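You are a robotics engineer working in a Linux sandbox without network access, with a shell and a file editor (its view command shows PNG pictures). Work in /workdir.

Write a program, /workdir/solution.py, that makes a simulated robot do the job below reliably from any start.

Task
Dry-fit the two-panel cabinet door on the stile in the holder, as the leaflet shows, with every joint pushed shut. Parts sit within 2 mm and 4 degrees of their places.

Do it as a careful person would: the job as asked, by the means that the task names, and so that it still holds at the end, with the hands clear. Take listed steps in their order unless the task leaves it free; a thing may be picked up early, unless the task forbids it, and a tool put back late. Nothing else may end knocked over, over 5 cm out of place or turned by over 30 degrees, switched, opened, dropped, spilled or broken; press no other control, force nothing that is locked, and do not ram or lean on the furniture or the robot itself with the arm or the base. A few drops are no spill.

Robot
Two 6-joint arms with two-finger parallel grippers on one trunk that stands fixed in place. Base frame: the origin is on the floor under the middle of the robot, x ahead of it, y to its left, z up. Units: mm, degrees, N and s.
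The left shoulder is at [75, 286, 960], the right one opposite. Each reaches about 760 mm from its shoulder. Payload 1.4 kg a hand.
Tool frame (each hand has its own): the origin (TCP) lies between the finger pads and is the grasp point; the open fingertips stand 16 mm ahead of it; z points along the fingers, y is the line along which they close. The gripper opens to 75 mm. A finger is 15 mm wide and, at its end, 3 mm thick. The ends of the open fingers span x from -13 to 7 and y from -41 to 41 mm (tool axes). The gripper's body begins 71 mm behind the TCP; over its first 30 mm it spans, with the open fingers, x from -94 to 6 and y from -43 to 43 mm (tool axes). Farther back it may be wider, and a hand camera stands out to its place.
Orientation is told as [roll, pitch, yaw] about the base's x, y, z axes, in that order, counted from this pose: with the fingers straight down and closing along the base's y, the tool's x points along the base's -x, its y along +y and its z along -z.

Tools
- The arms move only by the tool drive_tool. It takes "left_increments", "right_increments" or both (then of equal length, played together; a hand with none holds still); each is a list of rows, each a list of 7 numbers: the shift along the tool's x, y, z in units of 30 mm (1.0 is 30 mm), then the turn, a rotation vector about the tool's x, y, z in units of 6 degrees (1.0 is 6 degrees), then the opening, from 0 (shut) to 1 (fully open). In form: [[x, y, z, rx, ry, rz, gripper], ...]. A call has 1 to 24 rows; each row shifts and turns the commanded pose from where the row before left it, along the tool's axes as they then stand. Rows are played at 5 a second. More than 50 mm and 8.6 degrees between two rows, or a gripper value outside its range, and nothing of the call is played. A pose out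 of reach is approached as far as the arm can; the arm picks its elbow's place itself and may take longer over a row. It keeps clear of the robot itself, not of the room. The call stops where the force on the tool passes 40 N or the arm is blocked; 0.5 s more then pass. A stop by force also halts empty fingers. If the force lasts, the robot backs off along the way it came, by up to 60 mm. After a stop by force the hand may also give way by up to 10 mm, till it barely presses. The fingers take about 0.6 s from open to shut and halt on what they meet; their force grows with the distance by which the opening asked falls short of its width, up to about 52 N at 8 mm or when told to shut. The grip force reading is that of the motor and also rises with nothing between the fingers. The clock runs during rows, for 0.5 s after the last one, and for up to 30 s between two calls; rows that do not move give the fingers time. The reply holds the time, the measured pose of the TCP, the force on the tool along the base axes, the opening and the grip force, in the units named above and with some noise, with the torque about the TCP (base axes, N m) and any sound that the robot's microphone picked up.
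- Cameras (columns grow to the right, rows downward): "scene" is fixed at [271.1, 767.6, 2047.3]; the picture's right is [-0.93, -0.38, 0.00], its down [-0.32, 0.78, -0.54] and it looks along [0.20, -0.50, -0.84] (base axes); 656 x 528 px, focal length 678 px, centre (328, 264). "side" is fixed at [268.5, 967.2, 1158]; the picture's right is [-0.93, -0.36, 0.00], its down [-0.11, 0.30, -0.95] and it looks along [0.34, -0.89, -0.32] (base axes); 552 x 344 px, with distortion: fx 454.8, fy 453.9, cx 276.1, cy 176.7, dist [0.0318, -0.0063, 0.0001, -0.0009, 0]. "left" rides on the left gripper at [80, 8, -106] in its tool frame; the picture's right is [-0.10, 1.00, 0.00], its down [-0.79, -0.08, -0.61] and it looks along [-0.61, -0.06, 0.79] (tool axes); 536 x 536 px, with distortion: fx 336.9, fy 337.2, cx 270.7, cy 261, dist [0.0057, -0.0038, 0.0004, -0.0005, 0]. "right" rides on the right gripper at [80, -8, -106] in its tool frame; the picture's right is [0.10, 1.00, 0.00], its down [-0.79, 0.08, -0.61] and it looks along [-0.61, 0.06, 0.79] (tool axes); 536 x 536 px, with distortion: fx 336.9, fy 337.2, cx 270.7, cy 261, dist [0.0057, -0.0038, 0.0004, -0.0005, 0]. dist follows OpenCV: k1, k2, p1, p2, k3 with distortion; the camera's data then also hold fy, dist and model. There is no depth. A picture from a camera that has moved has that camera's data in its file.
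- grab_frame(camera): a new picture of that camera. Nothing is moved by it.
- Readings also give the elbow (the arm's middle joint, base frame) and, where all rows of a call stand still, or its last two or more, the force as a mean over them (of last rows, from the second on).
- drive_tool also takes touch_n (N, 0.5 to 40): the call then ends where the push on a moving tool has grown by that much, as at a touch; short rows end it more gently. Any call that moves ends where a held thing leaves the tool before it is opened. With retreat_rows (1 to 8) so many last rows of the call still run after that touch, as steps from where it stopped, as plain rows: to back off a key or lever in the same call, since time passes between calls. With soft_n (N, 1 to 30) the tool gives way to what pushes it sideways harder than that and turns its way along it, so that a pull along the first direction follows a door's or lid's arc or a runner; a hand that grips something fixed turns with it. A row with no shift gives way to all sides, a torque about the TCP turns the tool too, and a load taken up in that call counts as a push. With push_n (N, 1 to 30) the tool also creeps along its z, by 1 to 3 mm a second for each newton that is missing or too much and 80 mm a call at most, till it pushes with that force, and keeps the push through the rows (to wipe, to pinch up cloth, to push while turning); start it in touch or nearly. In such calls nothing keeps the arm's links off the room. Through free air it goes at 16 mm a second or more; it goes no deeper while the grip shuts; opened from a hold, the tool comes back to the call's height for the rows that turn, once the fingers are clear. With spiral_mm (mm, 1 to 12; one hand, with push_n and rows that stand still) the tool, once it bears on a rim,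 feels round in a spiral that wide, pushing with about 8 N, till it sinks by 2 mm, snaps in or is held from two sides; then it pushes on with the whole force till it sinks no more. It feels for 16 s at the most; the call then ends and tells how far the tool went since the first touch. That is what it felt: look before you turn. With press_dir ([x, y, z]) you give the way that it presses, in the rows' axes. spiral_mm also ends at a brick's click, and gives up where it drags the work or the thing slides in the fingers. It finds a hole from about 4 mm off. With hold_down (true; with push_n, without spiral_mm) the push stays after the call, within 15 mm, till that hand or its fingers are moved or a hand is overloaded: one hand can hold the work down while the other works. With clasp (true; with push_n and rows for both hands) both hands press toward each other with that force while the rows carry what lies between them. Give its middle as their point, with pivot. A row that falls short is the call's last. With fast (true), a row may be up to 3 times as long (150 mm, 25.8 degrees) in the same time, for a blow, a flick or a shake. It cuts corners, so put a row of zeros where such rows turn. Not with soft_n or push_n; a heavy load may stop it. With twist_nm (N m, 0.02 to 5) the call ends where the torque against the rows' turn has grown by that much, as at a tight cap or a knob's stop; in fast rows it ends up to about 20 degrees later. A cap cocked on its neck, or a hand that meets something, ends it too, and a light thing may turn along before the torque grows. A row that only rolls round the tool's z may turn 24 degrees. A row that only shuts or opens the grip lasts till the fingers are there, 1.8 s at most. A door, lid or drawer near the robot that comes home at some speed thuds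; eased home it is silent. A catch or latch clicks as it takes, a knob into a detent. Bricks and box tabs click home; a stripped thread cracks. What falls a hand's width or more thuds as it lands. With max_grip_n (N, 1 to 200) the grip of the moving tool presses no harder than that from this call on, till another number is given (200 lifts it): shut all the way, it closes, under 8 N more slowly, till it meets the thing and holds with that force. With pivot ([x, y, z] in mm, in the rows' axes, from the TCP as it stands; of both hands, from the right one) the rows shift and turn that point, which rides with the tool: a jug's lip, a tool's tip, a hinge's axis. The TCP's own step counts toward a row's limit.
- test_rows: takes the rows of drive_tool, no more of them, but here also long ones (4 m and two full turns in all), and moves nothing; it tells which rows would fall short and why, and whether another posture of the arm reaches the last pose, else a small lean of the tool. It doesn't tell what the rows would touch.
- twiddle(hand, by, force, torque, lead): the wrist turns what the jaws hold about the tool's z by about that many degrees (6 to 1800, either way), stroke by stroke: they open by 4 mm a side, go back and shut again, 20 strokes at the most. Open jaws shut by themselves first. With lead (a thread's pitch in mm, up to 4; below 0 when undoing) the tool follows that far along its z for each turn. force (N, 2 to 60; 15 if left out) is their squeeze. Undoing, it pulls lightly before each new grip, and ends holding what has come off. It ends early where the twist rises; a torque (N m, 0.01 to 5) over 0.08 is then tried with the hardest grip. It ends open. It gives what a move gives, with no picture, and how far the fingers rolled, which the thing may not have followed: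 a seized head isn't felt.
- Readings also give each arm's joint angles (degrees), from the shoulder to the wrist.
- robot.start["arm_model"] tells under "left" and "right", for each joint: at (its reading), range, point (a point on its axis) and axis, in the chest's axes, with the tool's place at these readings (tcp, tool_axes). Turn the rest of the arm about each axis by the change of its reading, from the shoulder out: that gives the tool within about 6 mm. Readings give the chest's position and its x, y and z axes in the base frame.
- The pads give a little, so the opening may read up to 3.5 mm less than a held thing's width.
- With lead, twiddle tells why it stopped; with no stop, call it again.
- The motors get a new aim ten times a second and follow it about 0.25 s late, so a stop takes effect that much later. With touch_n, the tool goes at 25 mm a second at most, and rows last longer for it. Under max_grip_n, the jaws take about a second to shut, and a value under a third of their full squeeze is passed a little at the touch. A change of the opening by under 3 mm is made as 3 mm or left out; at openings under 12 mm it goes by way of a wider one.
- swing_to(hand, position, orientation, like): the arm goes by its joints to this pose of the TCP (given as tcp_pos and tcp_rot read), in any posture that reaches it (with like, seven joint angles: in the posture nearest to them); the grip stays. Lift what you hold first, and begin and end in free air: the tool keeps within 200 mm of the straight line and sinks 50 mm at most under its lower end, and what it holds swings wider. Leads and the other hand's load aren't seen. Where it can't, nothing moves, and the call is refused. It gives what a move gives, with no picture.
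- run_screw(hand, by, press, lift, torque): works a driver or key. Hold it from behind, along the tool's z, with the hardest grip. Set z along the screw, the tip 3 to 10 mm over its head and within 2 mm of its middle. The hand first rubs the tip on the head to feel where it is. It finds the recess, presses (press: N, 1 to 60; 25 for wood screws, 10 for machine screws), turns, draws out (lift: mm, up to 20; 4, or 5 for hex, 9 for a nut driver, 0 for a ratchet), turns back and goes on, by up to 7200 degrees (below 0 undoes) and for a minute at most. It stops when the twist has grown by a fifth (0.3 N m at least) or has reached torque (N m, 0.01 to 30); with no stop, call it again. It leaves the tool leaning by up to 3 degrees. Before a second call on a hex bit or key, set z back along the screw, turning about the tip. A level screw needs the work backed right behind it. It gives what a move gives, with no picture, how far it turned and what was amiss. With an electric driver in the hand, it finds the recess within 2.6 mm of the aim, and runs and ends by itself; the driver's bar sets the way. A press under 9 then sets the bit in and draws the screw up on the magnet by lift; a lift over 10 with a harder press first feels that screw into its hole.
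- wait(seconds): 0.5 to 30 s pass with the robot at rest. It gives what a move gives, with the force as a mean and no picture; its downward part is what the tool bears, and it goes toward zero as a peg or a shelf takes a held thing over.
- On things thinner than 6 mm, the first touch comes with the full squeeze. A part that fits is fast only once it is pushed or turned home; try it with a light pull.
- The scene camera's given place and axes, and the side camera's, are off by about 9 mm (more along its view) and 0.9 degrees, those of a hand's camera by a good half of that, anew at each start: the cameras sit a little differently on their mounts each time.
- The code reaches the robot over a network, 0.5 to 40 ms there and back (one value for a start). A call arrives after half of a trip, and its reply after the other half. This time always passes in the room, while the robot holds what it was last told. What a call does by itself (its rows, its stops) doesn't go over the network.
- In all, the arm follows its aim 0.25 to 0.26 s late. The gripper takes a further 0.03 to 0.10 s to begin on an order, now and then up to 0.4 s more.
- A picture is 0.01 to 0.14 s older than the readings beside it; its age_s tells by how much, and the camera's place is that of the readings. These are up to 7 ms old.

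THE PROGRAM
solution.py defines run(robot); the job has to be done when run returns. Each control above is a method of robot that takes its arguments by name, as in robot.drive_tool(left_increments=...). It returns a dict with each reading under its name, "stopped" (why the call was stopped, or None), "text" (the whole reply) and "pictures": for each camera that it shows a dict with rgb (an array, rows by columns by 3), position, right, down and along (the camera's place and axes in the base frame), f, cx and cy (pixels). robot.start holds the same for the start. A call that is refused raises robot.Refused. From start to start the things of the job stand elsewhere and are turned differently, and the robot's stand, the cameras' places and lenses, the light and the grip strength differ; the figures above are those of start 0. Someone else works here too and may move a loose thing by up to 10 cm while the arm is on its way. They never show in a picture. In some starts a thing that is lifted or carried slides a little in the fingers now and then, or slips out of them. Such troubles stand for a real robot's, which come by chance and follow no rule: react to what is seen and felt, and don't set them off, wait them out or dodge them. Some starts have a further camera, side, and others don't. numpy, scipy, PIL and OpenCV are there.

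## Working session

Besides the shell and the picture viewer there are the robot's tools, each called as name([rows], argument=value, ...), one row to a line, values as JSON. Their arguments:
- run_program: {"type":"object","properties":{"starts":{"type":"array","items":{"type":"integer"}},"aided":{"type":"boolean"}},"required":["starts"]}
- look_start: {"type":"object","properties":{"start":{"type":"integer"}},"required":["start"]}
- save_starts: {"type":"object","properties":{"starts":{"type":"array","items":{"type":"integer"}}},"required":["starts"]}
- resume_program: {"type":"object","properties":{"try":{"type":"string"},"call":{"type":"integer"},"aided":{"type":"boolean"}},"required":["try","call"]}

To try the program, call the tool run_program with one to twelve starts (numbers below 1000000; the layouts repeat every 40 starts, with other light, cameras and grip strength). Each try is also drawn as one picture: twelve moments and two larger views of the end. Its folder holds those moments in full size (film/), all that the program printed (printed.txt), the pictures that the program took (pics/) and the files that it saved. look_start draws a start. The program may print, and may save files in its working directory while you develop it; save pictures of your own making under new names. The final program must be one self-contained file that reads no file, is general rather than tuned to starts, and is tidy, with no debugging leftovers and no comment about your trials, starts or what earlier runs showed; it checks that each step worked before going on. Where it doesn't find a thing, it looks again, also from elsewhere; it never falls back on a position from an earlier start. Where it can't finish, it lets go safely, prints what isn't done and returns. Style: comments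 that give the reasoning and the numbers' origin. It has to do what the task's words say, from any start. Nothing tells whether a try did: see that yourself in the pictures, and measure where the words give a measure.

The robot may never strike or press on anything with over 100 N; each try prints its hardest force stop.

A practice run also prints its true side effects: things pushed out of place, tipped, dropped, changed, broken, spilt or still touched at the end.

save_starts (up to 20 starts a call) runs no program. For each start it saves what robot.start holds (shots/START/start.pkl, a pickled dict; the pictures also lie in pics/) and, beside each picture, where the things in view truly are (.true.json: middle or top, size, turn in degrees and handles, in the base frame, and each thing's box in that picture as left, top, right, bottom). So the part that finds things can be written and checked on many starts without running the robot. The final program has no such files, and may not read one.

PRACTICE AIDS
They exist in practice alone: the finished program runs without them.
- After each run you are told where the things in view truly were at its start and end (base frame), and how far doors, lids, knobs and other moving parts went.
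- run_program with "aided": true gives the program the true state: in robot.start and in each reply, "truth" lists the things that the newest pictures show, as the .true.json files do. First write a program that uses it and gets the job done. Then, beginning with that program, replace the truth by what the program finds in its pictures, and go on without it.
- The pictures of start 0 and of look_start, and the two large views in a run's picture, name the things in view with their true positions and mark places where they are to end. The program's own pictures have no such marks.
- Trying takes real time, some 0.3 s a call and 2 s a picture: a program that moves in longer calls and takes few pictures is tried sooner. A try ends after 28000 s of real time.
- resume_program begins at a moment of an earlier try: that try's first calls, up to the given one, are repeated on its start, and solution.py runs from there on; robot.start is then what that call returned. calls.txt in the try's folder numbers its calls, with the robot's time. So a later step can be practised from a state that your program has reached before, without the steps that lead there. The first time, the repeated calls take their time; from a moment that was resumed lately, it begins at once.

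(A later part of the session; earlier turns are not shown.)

run_program(starts=[174,185,177,167,170,166,161,192,188,181,197,171], aided=true)

```text
start 174: the program ran to its end; ended at 271 s after 115 calls; force stops 0; side effects: none; picture: runs/049_start174/film.png
truly, at the start (base frame, mm): door stile middle [539.0, 69.0, 750.0], turned -88.0 degrees; narrow rail middle [472.0, 319.0, 750.0], turned -71.0 degrees; wide rail middle [522.0, 420.0, 750.0], turned -94.0 degrees; narrow rail middle [628.0, 565.0, 750.0], turned -115.0 degrees; beech tenon middle [455.0, -188.0, 765.0], turned -106.0 degrees; beech tenon middle [438.0, -252.0, 765.0], turned -106.0 degrees; beech tenon middle [504.0, -202.0, 765.0], turned -106.0 degrees; beech tenon middle [486.0, -265.0, 765.0], turned -106.0 degrees; beech tenon middle [552.0, -215.0, 765.0], turned -106.0 degrees; beech tenon middle [534.0, -279.0, 765.0], turned -106.0 degrees; door panel middle [625.0, -224.0, 818.0], turned -82.0 degrees; door panel middle [680.0, -216.0, 818.0], turned -82.0 degrees; door stile middle [806.0, -200.0, 762.0], turned 75.0 degrees; tenon block middle [495.0, -234.0, 749.0], turned -106.0 degrees
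truly, at the end (base frame, mm): door stile middle [539.0, 69.0, 750.0], turned -88.0 degrees; narrow rail middle [472.0, 319.0, 750.0], turned -71.0 degrees; wide rail middle [522.0, 420.0, 750.0], turned -94.0 degrees; narrow rail middle [628.0, 565.0, 750.0], turned -115.0 degrees; beech tenon middle [455.0, -188.0, 765.0], turned -106.0 degrees; beech tenon middle [438.0, -252.0, 765.0], turned -106.0 degrees; beech tenon middle [504.0, -202.0, 765.0], turned -106.0 degrees; beech tenon middle [486.0, -265.0, 765.0], turned -106.0 degrees; beech tenon middle [552.0, -215.0, 765.0], turned -106.0 degrees; beech tenon middle [534.0, -279.0, 765.0], turned -106.0 degrees; door panel middle [625.0, -224.0, 818.0], turned -82.0 degrees; door panel middle [680.0, -216.0, 818.0], turned -82.0 degrees; door stile middle [816.0, -201.0, 750.0], turned 88.0 degrees
EXC
calls 115 356s

start 185: the program ran to its end; ended at 279 s after 115 calls; force stops 0; side effects: none; picture: runs/049_start185/film.png
truly, at the start (base frame, mm): door stile middle [419.0, 37.0, 750.0], turned -89.0 degrees; narrow rail middle [505.0, 281.0, 750.0], turned -77.0 degrees; wide rail middle [545.0, 384.0, 750.0], turned -96.0 degrees; narrow rail middle [538.0, 508.0, 750.0], turned -84.0 degrees; beech tenon middle [456.0, -244.0, 765.0], turned -97.0 degrees; beech tenon middle [448.0, -309.0, 765.0], turned -97.0 degrees; beech tenon middle [506.0, -250.0, 765.0], turned -97.0 degrees; beech tenon middle [498.0, -316.0, 765.0], turned -97.0 degrees; beech tenon middle [556.0, -256.0, 765.0], turned -97.0 degrees; beech tenon middle [547.0, -322.0, 765.0], turned -97.0 degrees; door panel middle [646.0, -312.0, 818.0], turned -63.0 degrees; door panel middle [696.0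, -286.0, 818.0], turned -63.0 degrees; door stile middle [677.0, 176.0, 750.0], turned -93.0 degrees; tenon block middle [502.0, -283.0, 749.0], turned -97.0 degrees
truly, at the end (base frame, mm): door stile middle [419.0, 37.0, 750.0], turned -89.0 degrees; narrow rail middle [505.0, 281.0, 750.0], turned -77.0 degrees; wide rail middle [545.0, 384.0, 750.0], turned -96.0 degrees; narrow rail middle [538.0, 508.0, 750.0], turned -84.0 degrees; beech tenon middle [456.0, -244.0, 765.0], turned -97.0 degrees; beech tenon middle [448.0, -309.0, 765.0], turned -97.0 degrees; beech tenon middle [506.0, -250.0, 765.0], turned -97.0 degrees; beech tenon middle [498.0, -316.0, 765.0], turned -97.0 degrees; beech tenon middle [556.0, -256.0, 765.0], turned -97.0 degrees; beech tenon middle [547.0, -322.0, 765.0], turned -97.0 degrees; door panel middle [646.0, -312.0, 818.0], turned -63.0 degrees; door panel middle [696.0, -286.0, 818.0], turned -63.0 degrees; door stile middle [746.0, 181.0, 750.0], turned -79.0 degrees
EXC
calls 115 363s

start 177: the program ran to its end; ended at 4532 s after 2968 calls; force stops 0; side effects: dr panel0 is still touched; picture: runs/049_start177/film.png
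truly, at the start (base frame, mm): door stile middle [499.0, 83.0, 750.0], turned -98.0 degrees; narrow rail middle [516.0, 341.0, 750.0], turned -89.0 degrees; wide rail middle [510.0, 415.0, 750.0], turned -93.0 degrees; narrow rail middle [573.0, 519.0, 750.0], turned -79.0 degrees; beech tenon middle [456.0, -181.0, 765.0], turned -85.0 degrees; beech tenon middle [462.0, -247.0, 765.0], turned -85.0 degrees; beech tenon middle [506.0, -177.0, 765.0], turned -85.0 degrees; beech tenon middle [512.0, -242.0, 765.0], turned -85.0 degrees; beech tenon middle [556.0, -172.0, 765.0], turned -85.0 degrees; beech tenon middle [561.0, -238.0, 765.0], turned -85.0 degrees; door panel middle [715.0, -245.0, 818.0], turned -83.0 degrees; door panel middle [770.0, -238.0, 818.0], turned -83.0 degrees; door stile middle [647.0, 90.0, 774.0], turned -90.0 degrees; tenon block middle [509.0, -210.0, 749.0], turned -85.0 degrees
truly, at the end (base frame, mm): door stile middle [499.0, 83.0, 750.0], turned -98.0 degrees; narrow rail middle [647.0, 248.0, 862.0], turned 91.0 degrees; wide rail middle [647.0, 89.0, 862.0], turned -90.0 degrees; narrow rail middle [647.0, -69.0, 862.0], turned 89.0 degrees; beech tenon middle [647.0, 247.0, 797.0], turned -90.0 degrees; beech tenon middle [647.0, 90.0, 797.0], turned 90.0 degrees; beech tenon middle [647.0, -68.0, 797.0], turned -90.0 degrees; beech tenon middle [511.0, -242.0, 765.0], turned -85.0 degrees; beech tenon middle [556.0, -172.0, 765.0], turned -85.0 degrees; beech tenon middle [561.0, -238.0, 765.0], turned -85.0 degrees; door panel middle [616.0, 163.0, 1011.0], turned 93.0 degrees; door panel middle [764.0, -225.0, 818.0], turned -125.0 degrees; door stile middle [647.0, 89.0, 774.0], turned -90.0 degrees; leaflet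 middle [819.0, 485.0, 873.0], turned -88.0 degrees; tenon block middle [509.0, -209.0, 749.0], turned -85.0 degrees; panel stand middle [743.0, -207.0, 753.0], turned -125.0 degrees
EXC
calls 2968 6111s

start 167: the program ran to its end; ended at 1761 s after 1172 calls; force stops 0; side effects: none; picture: runs/049_start167/film.png
truly, at the start (base frame, mm): door stile middle [384.0, 4.0, 750.0], turned -88.0 degrees; narrow rail middle [431.0, 239.0, 750.0], turned -102.0 degrees; wide rail middle [513.0, 370.0, 750.0], turned -81.0 degrees; narrow rail middle [550.0, 488.0, 750.0], turned -61.0 degrees; beech tenon middle [437.0, -278.0, 765.0], turned -73.0 degrees; beech tenon middle [455.0, -341.0, 765.0], turned -73.0 degrees; beech tenon middle [485.0, -264.0, 765.0], turned -73.0 degrees; beech tenon middle [503.0, -327.0, 765.0], turned -73.0 degrees; beech tenon middle [532.0, -250.0, 765.0], turned -73.0 degrees; beech tenon middle [551.0, -313.0, 765.0], turned -73.0 degrees; door panel middle [680.0, -214.0, 818.0], turned -129.0 degrees; door panel middle [724.0, -249.0, 818.0], turned -129.0 degrees; door stile middle [639.0, 50.0, 774.0], turned 38.0 degrees; tenon block middle [494.0, -295.0, 749.0], turned -73.0 degrees
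truly, at the end (base frame, mm): door stile middle [597.0, 40.0, 949.0], turned -90.0 degrees; narrow rail middle [597.0, 198.0, 862.0], turned -90.0 degrees; wide rail middle [597.0, 40.0, 862.0], turned -90.0 degrees; narrow rail middle [597.0, -117.0, 862.0], turned 90.0 degrees; beech tenon middle [597.0, 198.0, 797.0], turned -90.0 degrees; beech tenon middle [597.0, -117.0, 797.0], turned -90.0 degrees; beech tenon middle [597.0, 39.0, 926.0], turned -91.0 degrees; door panel middle [597.0, 122.0, 861.0], turned -90.0 degrees; door panel middle [597.0, -42.0, 861.0], turned -90.0 degrees; door stile middle [597.0, 40.0, 774.0], turned 90.0 degrees
The door is together.
calls 1172 2051s

start 170: the program ran to its end; ended at 2318 s after 1453 calls; force stops 0; side effects: none; picture: runs/049_start170/film.png
truly, at the start (base frame, mm): door stile middle [462.0, 114.0, 750.0], turned -91.0 degrees; narrow rail middle [471.0, 339.0, 750.0], turned -84.0 degrees; wide rail middle [487.0, 417.0, 750.0], turned -94.0 degrees; narrow rail middle [552.0, 557.0, 750.0], turned -112.0 degrees; beech tenon middle [418.0, -165.0, 765.0], turned -112.0 degrees; beech tenon middle [394.0, -226.0, 765.0], turned -112.0 degrees; beech tenon middle [465.0, -184.0, 765.0], turned -112.0 degrees; beech tenon middle [440.0, -245.0, 765.0], turned -112.0 degrees; beech tenon middle [511.0, -203.0, 765.0], turned -112.0 degrees; beech tenon middle [486.0, -264.0, 765.0], turned -112.0 degrees; door panel middle [675.0, -217.0, 818.0], turned -88.0 degrees; door panel middle [731.0, -215.0, 818.0], turned -88.0 degrees; door stile middle [343.0, 134.0, 762.0], turned -91.0 degrees; tenon block middle [452.0, -214.0, 749.0], turned -112.0 degrees
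truly, at the end (base frame, mm): door stile middle [597.0, 91.0, 774.0], turned 90.0 degrees; narrow rail middle [597.0, -67.0, 862.0], turned 89.0 degrees; wide rail middle [597.0, 91.0, 862.0], turned -89.0 degrees; narrow rail middle [598.0, 248.0, 862.0], turned -90.0 degrees; beech tenon middle [597.0, 91.0, 797.0], turned -90.0 degrees; beech tenon middle [598.0, 249.0, 797.0], turned -90.0 degrees; beech tenon middle [598.0, 249.0, 926.0], turned -91.0 degrees; beech tenon middle [597.0, -68.0, 797.0], turned -91.0 degrees; beech tenon middle [597.0, -67.0, 928.0], turned -91.0 degrees; beech tenon middle [597.0, 92.0, 927.0], turned -90.0 degrees; door panel middle [597.0, 173.0, 861.0], turned -90.0 degrees; door panel middle [597.0, 10.0, 861.0], turned -90.0 degrees; door stile middle [597.0, 91.0, 950.0], turned 90.0 degrees
The door is together.
calls 1453 2693s

start 166: the program ran to its end; ended at 1708 s after 891 calls; force stops 1, the hardest at 40 N; side effects: none; picture: runs/049_start166/film.png
truly, at the start (base frame, mm): door stile middle [440.0, 58.0, 750.0], turned -93.0 degrees; narrow rail middle [480.0, 320.0, 750.0], turned -78.0 degrees; wide rail middle [509.0, 423.0, 750.0], turned -84.0 degrees; narrow rail middle [502.0, 500.0, 750.0], turned -94.0 degrees; beech tenon middle [432.0, -222.0, 765.0], turned -85.0 degrees; beech tenon middle [437.0, -288.0, 765.0], turned -85.0 degrees; beech tenon middle [481.0, -218.0, 765.0], turned -85.0 degrees; beech tenon middle [487.0, -284.0, 765.0], turned -85.0 degrees; beech tenon middle [531.0, -214.0, 765.0], turned -85.0 degrees; beech tenon middle [537.0, -279.0, 765.0], turned -85.0 degrees; door panel middle [661.0, -270.0, 818.0], turned -90.0 degrees; door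 panel middle [717.0, -269.0, 818.0], turned -90.0 degrees; door stile middle [719.0, 164.0, 762.0], turned 88.0 degrees; tenon block middle [484.0, -251.0, 749.0], turned -85.0 degrees
truly, at the end (base frame, mm): door stile middle [440.0, 58.0, 750.0], turned -93.0 degrees; narrow rail middle [647.0, -67.0, 862.0], turned 88.0 degrees; wide rail middle [647.0, 90.0, 862.0], turned -89.0 degrees; narrow rail middle [722.0, 595.0, 762.0], turned -47.0 degrees; beech tenon middle [648.0, 248.0, 797.0], turned 89.0 degrees; beech tenon middle [647.0, 91.0, 797.0], turned 91.0 degrees; beech tenon middle [647.0, -68.0, 797.0], turned -90.0 degrees; beech tenon middle [486.0, -284.0, 765.0], turned -85.0 degrees; beech tenon middle [530.0, -214.0, 765.0], turned -85.0 degrees; beech tenon middle [536.0, -279.0, 765.0], turned -85.0 degrees; door panel middle [741.0, -106.0, 750.0], turned 165.0 degrees; door panel middle [587.0, 313.0, 759.0], turned -31.0 degrees; door stile middle [647.0, 90.0, 774.0], turned -90.0 degrees
EXC
calls 891 1602s

start 161: the program ran to its end; ended at 1657 s after 990 calls; force stops 0; side effects: none; picture: runs/049_start161/film.png
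truly, at the start (base frame, mm): door stile middle [409.0, -6.0, 750.0], turned -82.0 degrees; narrow rail middle [456.0, 224.0, 750.0], turned -83.0 degrees; wide rail middle [544.0, 320.0, 750.0], turned -101.0 degrees; narrow rail middle [488.0, 429.0, 750.0], turned -86.0 degrees; beech tenon middle [404.0, -233.0, 765.0], turned -95.0 degrees; beech tenon middle [399.0, -299.0, 765.0], turned -95.0 degrees; beech tenon middle [454.0, -238.0, 765.0], turned -95.0 degrees; beech tenon middle [448.0, -303.0, 765.0], turned -95.0 degrees; beech tenon middle [504.0, -242.0, 765.0], turned -95.0 degrees; beech tenon middle [498.0, -308.0, 765.0], turned -95.0 degrees; door panel middle [587.0, -354.0, 818.0], turned -90.0 degrees; door panel middle [643.0, -354.0, 818.0], turned -90.0 degrees; door stile middle [695.0, -37.0, 762.0], turned -91.0 degrees; tenon block middle [451.0, -270.0, 749.0], turned -95.0 degrees; panel stand middle [618.0, -354.0, 753.0], turned -90.0 degrees
truly, at the end (base frame, mm): door stile middle [597.0, -10.0, 949.0], turned -90.0 degrees; narrow rail middle [597.0, 148.0, 862.0], turned -90.0 degrees; wide rail middle [597.0, -10.0, 862.0], turned 90.0 degrees; narrow rail middle [597.0, -167.0, 862.0], turned 90.0 degrees; beech tenon middle [597.0, -10.0, 797.0], turned -90.0 degrees; beech tenon middle [597.0, 149.0, 797.0], turned -90.0 degrees; beech tenon middle [597.0, 148.0, 927.0], turned 90.0 degrees; beech tenon middle [597.0, -167.0, 797.0], turned -90.0 degrees; beech tenon middle [597.0, -168.0, 927.0], turned -90.0 degrees; beech tenon middle [597.0, -10.0, 927.0], turned -90.0 degrees; door panel middle [597.0, -90.0, 861.0], turned -90.0 degrees; door panel middle [597.0, 72.0, 861.0], turned -90.0 degrees; door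 stile middle [597.0, -10.0, 774.0], turned -90.0 degrees
The door is together.
calls 990 1729s

start 192: the program ran to its end; ended at 1773 s after 1027 calls; force stops 0; side effects: none; picture: runs/049_start192/film.png
truly, at the start (base frame, mm): door stile middle [427.0, -153.0, 750.0], turned -95.0 degrees; narrow rail middle [518.0, 142.0, 750.0], turned -89.0 degrees; wide rail middle [533.0, 231.0, 750.0], turned -92.0 degrees; narrow rail middle [538.0, 325.0, 750.0], turned -74.0 degrees; beech tenon middle [392.0, -392.0, 765.0], turned -94.0 degrees; beech tenon middle [388.0, -458.0, 765.0], turned -94.0 degrees; beech tenon middle [442.0, -395.0, 765.0], turned -94.0 degrees; beech tenon middle [438.0, -461.0, 765.0], turned -94.0 degrees; beech tenon middle [492.0, -399.0, 765.0], turned -94.0 degrees; beech tenon middle [488.0, -465.0, 765.0], turned -94.0 degrees; door panel middle [619.0, -441.0, 818.0], turned -81.0 degrees; door panel middle [675.0, -432.0, 818.0], turned -81.0 degrees; door stile middle [503.0, -145.0, 759.0], turned -85.0 degrees; tenon block middle [440.0, -428.0, 749.0], turned -94.0 degrees; panel stand middle [650.0, -436.0, 753.0], turned -81.0 degrees
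truly, at the end (base frame, mm): door stile middle [597.0, -110.0, 949.0], turned -90.0 degrees; narrow rail middle [597.0, 48.0, 862.0], turned -90.0 degrees; wide rail middle [597.0, -110.0, 862.0], turned -90.0 degrees; narrow rail middle [597.0, -267.0, 862.0], turned 90.0 degrees; beech tenon middle [597.0, -110.0, 797.0], turned -91.0 degrees; beech tenon middle [597.0, 47.0, 796.0], turned -90.0 degrees; beech tenon middle [597.0, 48.0, 927.0], turned -91.0 degrees; beech tenon middle [597.0, -268.0, 797.0], turned -90.0 degrees; beech tenon middle [597.0, -267.0, 928.0], turned -89.0 degrees; beech tenon middle [597.0, -110.0, 927.0], turned -91.0 degrees; door panel middle [597.0, -190.0, 861.0], turned 90.0 degrees; door panel middle [597.0, -28.0, 861.0], turned 90.0 degrees; door stile middle [597.0, -110.0, 774.0], turned 90.0 degrees
The door is together.
calls 1027 1771s

start 188: the program ran to its end; ended at 1431 s after 835 calls; force stops 0; side effects: dr panel1 was dropped, not set down; dr rail0 was dropped, not set down; dr panel0 was dropped, not set down; picture: runs/049_start188/film.png
truly, at the start (base frame, mm): door stile middle [443.0, -57.0, 750.0], turned -90.0 degrees; narrow rail middle [420.0, 193.0, 750.0], turned -89.0 degrees; wide rail middle [472.0, 267.0, 750.0], turned -93.0 degrees; narrow rail middle [411.0, 392.0, 750.0], turned -111.0 degrees; beech tenon middle [365.0, -351.0, 765.0], turned -120.0 degrees; beech tenon middle [331.0, -408.0, 765.0], turned -120.0 degrees; beech tenon middle [408.0, -376.0, 765.0], turned -120.0 degrees; beech tenon middle [375.0, -433.0, 765.0], turned -120.0 degrees; beech tenon middle [451.0, -401.0, 765.0], turned -120.0 degrees; beech tenon middle [418.0, -458.0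, 765.0], turned -120.0 degrees; door panel middle [630.0, -397.0, 818.0], turned -125.0 degrees; door panel middle [676.0, -429.0, 818.0], turned -125.0 degrees; door stile middle [667.0, -120.0, 750.0], turned 75.0 degrees; tenon block middle [391.0, -405.0, 749.0], turned -120.0 degrees
truly, at the end (base frame, mm): door stile middle [443.0, -57.0, 750.0], turned -89.0 degrees; narrow rail middle [500.0, 187.0, 757.0], turned 172.0 degrees; wide rail middle [547.0, -61.0, 862.0], turned -90.0 degrees; narrow rail middle [547.0, -218.0, 862.0], turned 90.0 degrees; beech tenon middle [547.0, -60.0, 797.0], turned -90.0 degrees; beech tenon middle [546.0, 98.0, 797.0], turned -90.0 degrees; beech tenon middle [407.0, -376.0, 765.0], turned -121.0 degrees; beech tenon middle [547.0, -218.0, 797.0], turned -90.0 degrees; beech tenon middle [450.0, -401.0, 765.0], turned -121.0 degrees; beech tenon middle [416.0, -458.0, 765.0], turned -121.0 degrees; door panel middle [547.0, -142.0, 861.0], turned -90.0 degrees; door panel middle [547.0, 24.0, 865.0], turned -90.0 degrees; door stile middle [547.0, -60.0, 774.0], turned -90.0 degrees; tenon block middle [390.0, -404.0, 749.0], turned -121.0 degrees
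EXC
calls 835 1552s

start 181: the program ran to its end; ended at 1632 s after 1073 calls; force stops 1, the hardest at 40 N; side effects: none; picture: runs/049_start181/film.png
truly, at the start (base frame, mm): door stile middle [441.0, -5.0, 750.0], turned -84.0 degrees; narrow rail middle [543.0, 281.0, 750.0], turned -89.0 degrees; wide rail middle [547.0, 372.0, 750.0], turned -93.0 degrees; narrow rail middle [433.0, 489.0, 750.0], turned -105.0 degrees; beech tenon middle [446.0, -246.0, 765.0], turned -89.0 degrees; beech tenon middle [447.0, -312.0, 765.0], turned -89.0 degrees; beech tenon middle [496.0, -245.0, 765.0], turned -89.0 degrees; beech tenon middle [497.0, -311.0, 765.0], turned -89.0 degrees; beech tenon middle [546.0, -244.0, 765.0], turned -89.0 degrees; beech tenon middle [547.0, -310.0, 765.0], turned -89.0 degrees; door panel middle [613.0, -290.0, 818.0], turned -92.0 degrees; door panel middle [669.0, -292.0, 818.0], turned -92.0 degrees; door stile middle [355.0, 11.0, 762.0], turned -94.0 degrees; tenon block middle [496.0, -278.0, 749.0], turned -89.0 degrees
truly, at the end (base frame, mm): door stile middle [597.0, 39.0, 774.0], turned 90.0 degrees; narrow rail middle [597.0, -119.0, 862.0], turned 90.0 degrees; wide rail middle [597.0, 40.0, 862.0], turned 90.0 degrees; narrow rail middle [597.0, 197.0, 862.0], turned -89.0 degrees; beech tenon middle [597.0, 197.0, 796.0], turned -90.0 degrees; beech tenon middle [597.0, 40.0, 797.0], turned -90.0 degrees; beech tenon middle [597.0, -119.0, 797.0], turned -89.0 degrees; beech tenon middle [597.0, 197.0, 927.0], turned -91.0 degrees; beech tenon middle [597.0, -119.0, 927.0], turned -90.0 degrees; beech tenon middle [597.0, 39.0, 928.0], turned -90.0 degrees; door panel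 middle [597.0, 121.0, 861.0], turned -90.0 degrees; door panel middle [597.0, -42.0, 861.0], turned -90.0 degrees; door stile middle [597.0, 39.0, 950.0], turned 90.0 degrees
The door is together.
calls 1073 1850s

start 197: the program ran to its end; ended at 1623 s after 947 calls; force stops 0; side effects: none; picture: runs/049_start197/film.png
truly, at the start (base frame, mm): door stile middle [462.0, 46.0, 750.0], turned -90.0 degrees; narrow rail middle [504.0, 326.0, 750.0], turned -83.0 degrees; wide rail middle [583.0, 428.0, 750.0], turned -81.0 degrees; narrow rail middle [573.0, 542.0, 750.0], turned -113.0 degrees; beech tenon middle [485.0, -201.0, 765.0], turned -113.0 degrees; beech tenon middle [460.0, -262.0, 765.0], turned -113.0 degrees; beech tenon middle [531.0, -220.0, 765.0], turned -113.0 degrees; beech tenon middle [506.0, -281.0, 765.0], turned -113.0 degrees; beech tenon middle [578.0, -240.0, 765.0], turned -113.0 degrees; beech tenon middle [552.0, -300.0, 765.0], turned -113.0 degrees; door panel middle [665.0, -288.0, 818.0], turned -70.0 degrees; door panel middle [718.0, -269.0, 818.0], turned -70.0 degrees; door stile middle [558.0, 81.0, 762.0], turned 85.0 degrees; tenon block middle [519.0, -251.0, 749.0], turned -113.0 degrees
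truly, at the end (base frame, mm): door stile middle [647.0, 90.0, 950.0], turned -90.0 degrees; narrow rail middle [647.0, 248.0, 862.0], turned -90.0 degrees; wide rail middle [647.0, 90.0, 862.0], turned -89.0 degrees; narrow rail middle [647.0, -67.0, 862.0], turned 89.0 degrees; beech tenon middle [647.0, 91.0, 797.0], turned -90.0 degrees; beech tenon middle [647.0, 248.0, 797.0], turned -90.0 degrees; beech tenon middle [647.0, 248.0, 927.0], turned 90.0 degrees; beech tenon middle [647.0, -68.0, 797.0], turned -90.0 degrees; beech tenon middle [647.0, -68.0, 928.0], turned -91.0 degrees; beech tenon middle [647.0, 91.0, 927.0], turned -90.0 degrees; door panel middle [647.0, 172.0, 861.0], turned 90.0 degrees; door panel middle [647.0, 9.0, 861.0], turned 90.0 degrees; door stile middle [647.0, 90.0, 774.0], turned 90.0 degrees
The door is together.
calls 947 1787s

start 171: the program ran to its end; ended at 1573 s after 1011 calls; force stops 0; side effects: none; picture: runs/049_start171/film.png
truly, at the start (base frame, mm): door stile middle [411.0, 77.0, 750.0], turned -80.0 degrees; narrow rail middle [449.0, 354.0, 750.0], turned -81.0 degrees; wide rail middle [532.0, 434.0, 750.0], turned -91.0 degrees; narrow rail middle [531.0, 530.0, 750.0], turned -114.0 degrees; beech tenon middle [398.0, -236.0, 765.0], turned -77.0 degrees; beech tenon middle [413.0, -301.0, 765.0], turned -77.0 degrees; beech tenon middle [447.0, -225.0, 765.0], turned -77.0 degrees; beech tenon middle [462.0, -290.0, 765.0], turned -77.0 degrees; beech tenon middle [496.0, -214.0, 765.0], turned -77.0 degrees; beech tenon middle [510.0, -279.0, 765.0], turned -77.0 degrees; door panel middle [650.0, -252.0, 818.0], turned -123.0 degrees; door panel middle [697.0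, -282.0, 818.0], turned -123.0 degrees; door stile middle [656.0, 15.0, 773.0], turned -55.0 degrees; tenon block middle [454.0, -258.0, 749.0], turned -77.0 degrees
truly, at the end (base frame, mm): door stile middle [597.0, 91.0, 950.0], turned -90.0 degrees; narrow rail middle [597.0, 248.0, 862.0], turned -90.0 degrees; wide rail middle [597.0, 90.0, 862.0], turned 90.0 degrees; narrow rail middle [597.0, -67.0, 862.0], turned 90.0 degrees; beech tenon middle [597.0, 248.0, 797.0], turned -90.0 degrees; beech tenon middle [597.0, 90.0, 796.0], turned -90.0 degrees; beech tenon middle [597.0, -68.0, 797.0], turned -91.0 degrees; beech tenon middle [597.0, 249.0, 926.0], turned 90.0 degrees; beech tenon middle [597.0, 91.0, 926.0], turned 90.0 degrees; beech tenon middle [597.0, -68.0, 927.0], turned -90.0 degrees; door panel middle [597.0, 171.0, 861.0], turned -90.0 degrees; door panel middle [597.0, 9.0, 861.0], turned -90.0 degrees; door stile middle [597.0, 90.0, 774.0], turned -90.0 degrees
The door is together.
calls 1011 1785s
```

```bash
cd /workdir && ls runs | tail -15 && wc -l src/* && cat dev/stub.py && cat trc rs mo
```

```text
047_start156
047_start158
048_start134
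049_start161
049_start166
049_start167
049_start170
049_start171
049_start174
049_start177
049_start181
049_start185
049_start188
049_start192
049_start197
     8 src/0_header.txt
   100 src/a_geometry.py
   183 src/b_shapes.py
   248 src/c_vision.py
   159 src/d_hand.py
   301 src/e_arm.py
   209 src/f_parts.py
   391 src/g_cell.py
   234 src/h_plan.py
   363 src/i_skills.py
   505 src/j_fitting.py
   417 src/k_finding.py
   143 src/l_job.py
  3261 total
import os; os.environ['OMP_NUM_THREADS']='1'
import sys; sys.path.insert(0,'/workdir/dev')
import hook
hook.LIMIT[0]=9
def run(robot): hook.go(robot)
#!/bin/bash
# tr [start] : newest trace
d=$(ls -d /workdir/runs/*start$1 | tail -1); cat $d/trace.txt | sed 's/  */ /g; s/\[ /[/g; s/ \]/]/g' | cut -c1-${W:-240}
#!/bin/bash
# rs RUN STATEFILE ONLY [SETBACKS] : a stub that resumes
printf 'import os; os.environ["OMP_NUM_THREADS"]="1"\nimport sys\nsys.path.insert(0,"/workdir/dev")\nimport hook\nhook.LIMIT[0]=%s\ndef run(robot): hook.resume(robot,"/workdir/runs/%s/%s.pkl",only=%s)\n' ${4:-2} $1 $2 ${3:-99} > /workdir/solution.py
#!/usr/bin/env python3
# mo START n1 n2 ... [-s scale] : mosaic of look pictures of the newest run
import sys,glob,cv2,numpy as np
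a=sys.argv[1:]; s=None
if '-s' in a: s=float(a[-1]); a=a[:-2]
d=sorted(glob.glob(f'/workdir/runs/*start{a[0]}'))[-1] if '_' not in a[0] else '/workdir/runs/'+a[0]
ims=[cv2.imread(f'{d}/L{int(n):03d}.jpg') for n in a[1:]]
s=s or (1 if len(ims)==1 else .65)
ims=[cv2.resize(i,None,fx=s,fy=s,interpolation=cv2.INTER_AREA) for i in ims]
h=max(i.shape[0] for i in ims); w=max(i.shape[1] for i in ims)
ims=[np.pad(i,((0,h-i.shape[0]),(0,w-i.shape[1]),(0,0))) for i in ims]; n=min(2,len(ims))
while len(ims)%n: ims.append(0*ims[0])
cv2.imwrite('/workdir/dev/m.png',np.vstack([np.hstack(ims[i:i+n]) for i in range(0,len(ims),n)]))
```

```bash
cd /workdir && for s in 177 166 188; do echo "== $s"; ./trc $s | grep "SETBACK\|=====\|Error" | cut -c1-220; done
```

```text
== 177
[59] ===== lower stile
[67] ===== lower left tenon
[75] SETBACK the left arm does not reach
[79] ===== lower left tenon
[129] ===== lower middle tenon
[187] ===== lower right tenon
[236] ===== left rail
[305] ===== middle rail
[344] ===== right rail
[407] ===== left panel
[786] SETBACK the panel does not go in
[792] ===== left panel
[1108] SETBACK the panel does not go in
[1114] ===== left panel
[1488] SETBACK the panel does not go in
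[1492] ===== left panel
[1850] SETBACK the panel does not go in
[1854] ===== left panel
[1867] SETBACK the panel is not where it should be
[1872] ===== left panel
[2255] SETBACK the panel does not go in
[2261] ===== left panel
[2573] SETBACK the panel does not go in
[2579] ===== left panel
[2968] SETBACK the panel does not go in
== 166
[73] ===== lower stile
[154] ===== lower left tenon
[226] ===== lower middle tenon
[297] ===== lower right tenon
[349] ===== left rail
[422] ===== middle rail
[468] ===== right rail
[527] ===== left panel
[623] SETBACK the left arm was stopped: stopped in row 3 (left hand): the force on the tool passed its limit at 40 N (the readings are from after the stop); the commanded pose is now the measured one
[631] ===== left panel
[641] SETBACK the panel is not in its seat
[647] ===== left panel
[772] SETBACK the panel is not in its seat
[778] ===== left panel
[846] SETBACK not found: panel
[850] ===== left panel
[877] SETBACK no grasp gets the panel into its seat
[881] ===== left panel
[882] SETBACK no grasp gets the panel into its seat
[884] ===== left panel
[885] SETBACK no grasp gets the panel into its seat
[887] ===== left panel
[888] SETBACK no grasp gets the panel into its seat
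[890] ===== left panel
[891] SETBACK no grasp gets the panel into its seat
== 188
[62] ===== lower stile
[163] ===== lower left tenon
[230] ===== lower middle tenon
[272] ===== lower right tenon
[327] ===== left rail
[373] ===== middle rail
[419] ===== right rail
[477] ===== right panel
[553] ===== left panel
[753] SETBACK the left panel has not gone into its seat
[760] ===== left panel
[775] SETBACK the jaws did not close on the panel
[780] ===== left panel
[796] SETBACK the jaws did not close on the panel
[802] ===== left panel
[817] SETBACK the jaws did not close on the panel
[822] ===== left panel
[823] SETBACK no grasp gets the panel into its seat
[825] ===== left panel
[826] SETBACK no grasp gets the panel into its seat
[828] ===== left panel
[829] SETBACK no grasp gets the panel into its seat
[831] ===== left panel
[832] SETBACK no grasp gets the panel into its seat
[834] ===== left panel
[835] SETBACK no grasp gets the panel into its seat
```

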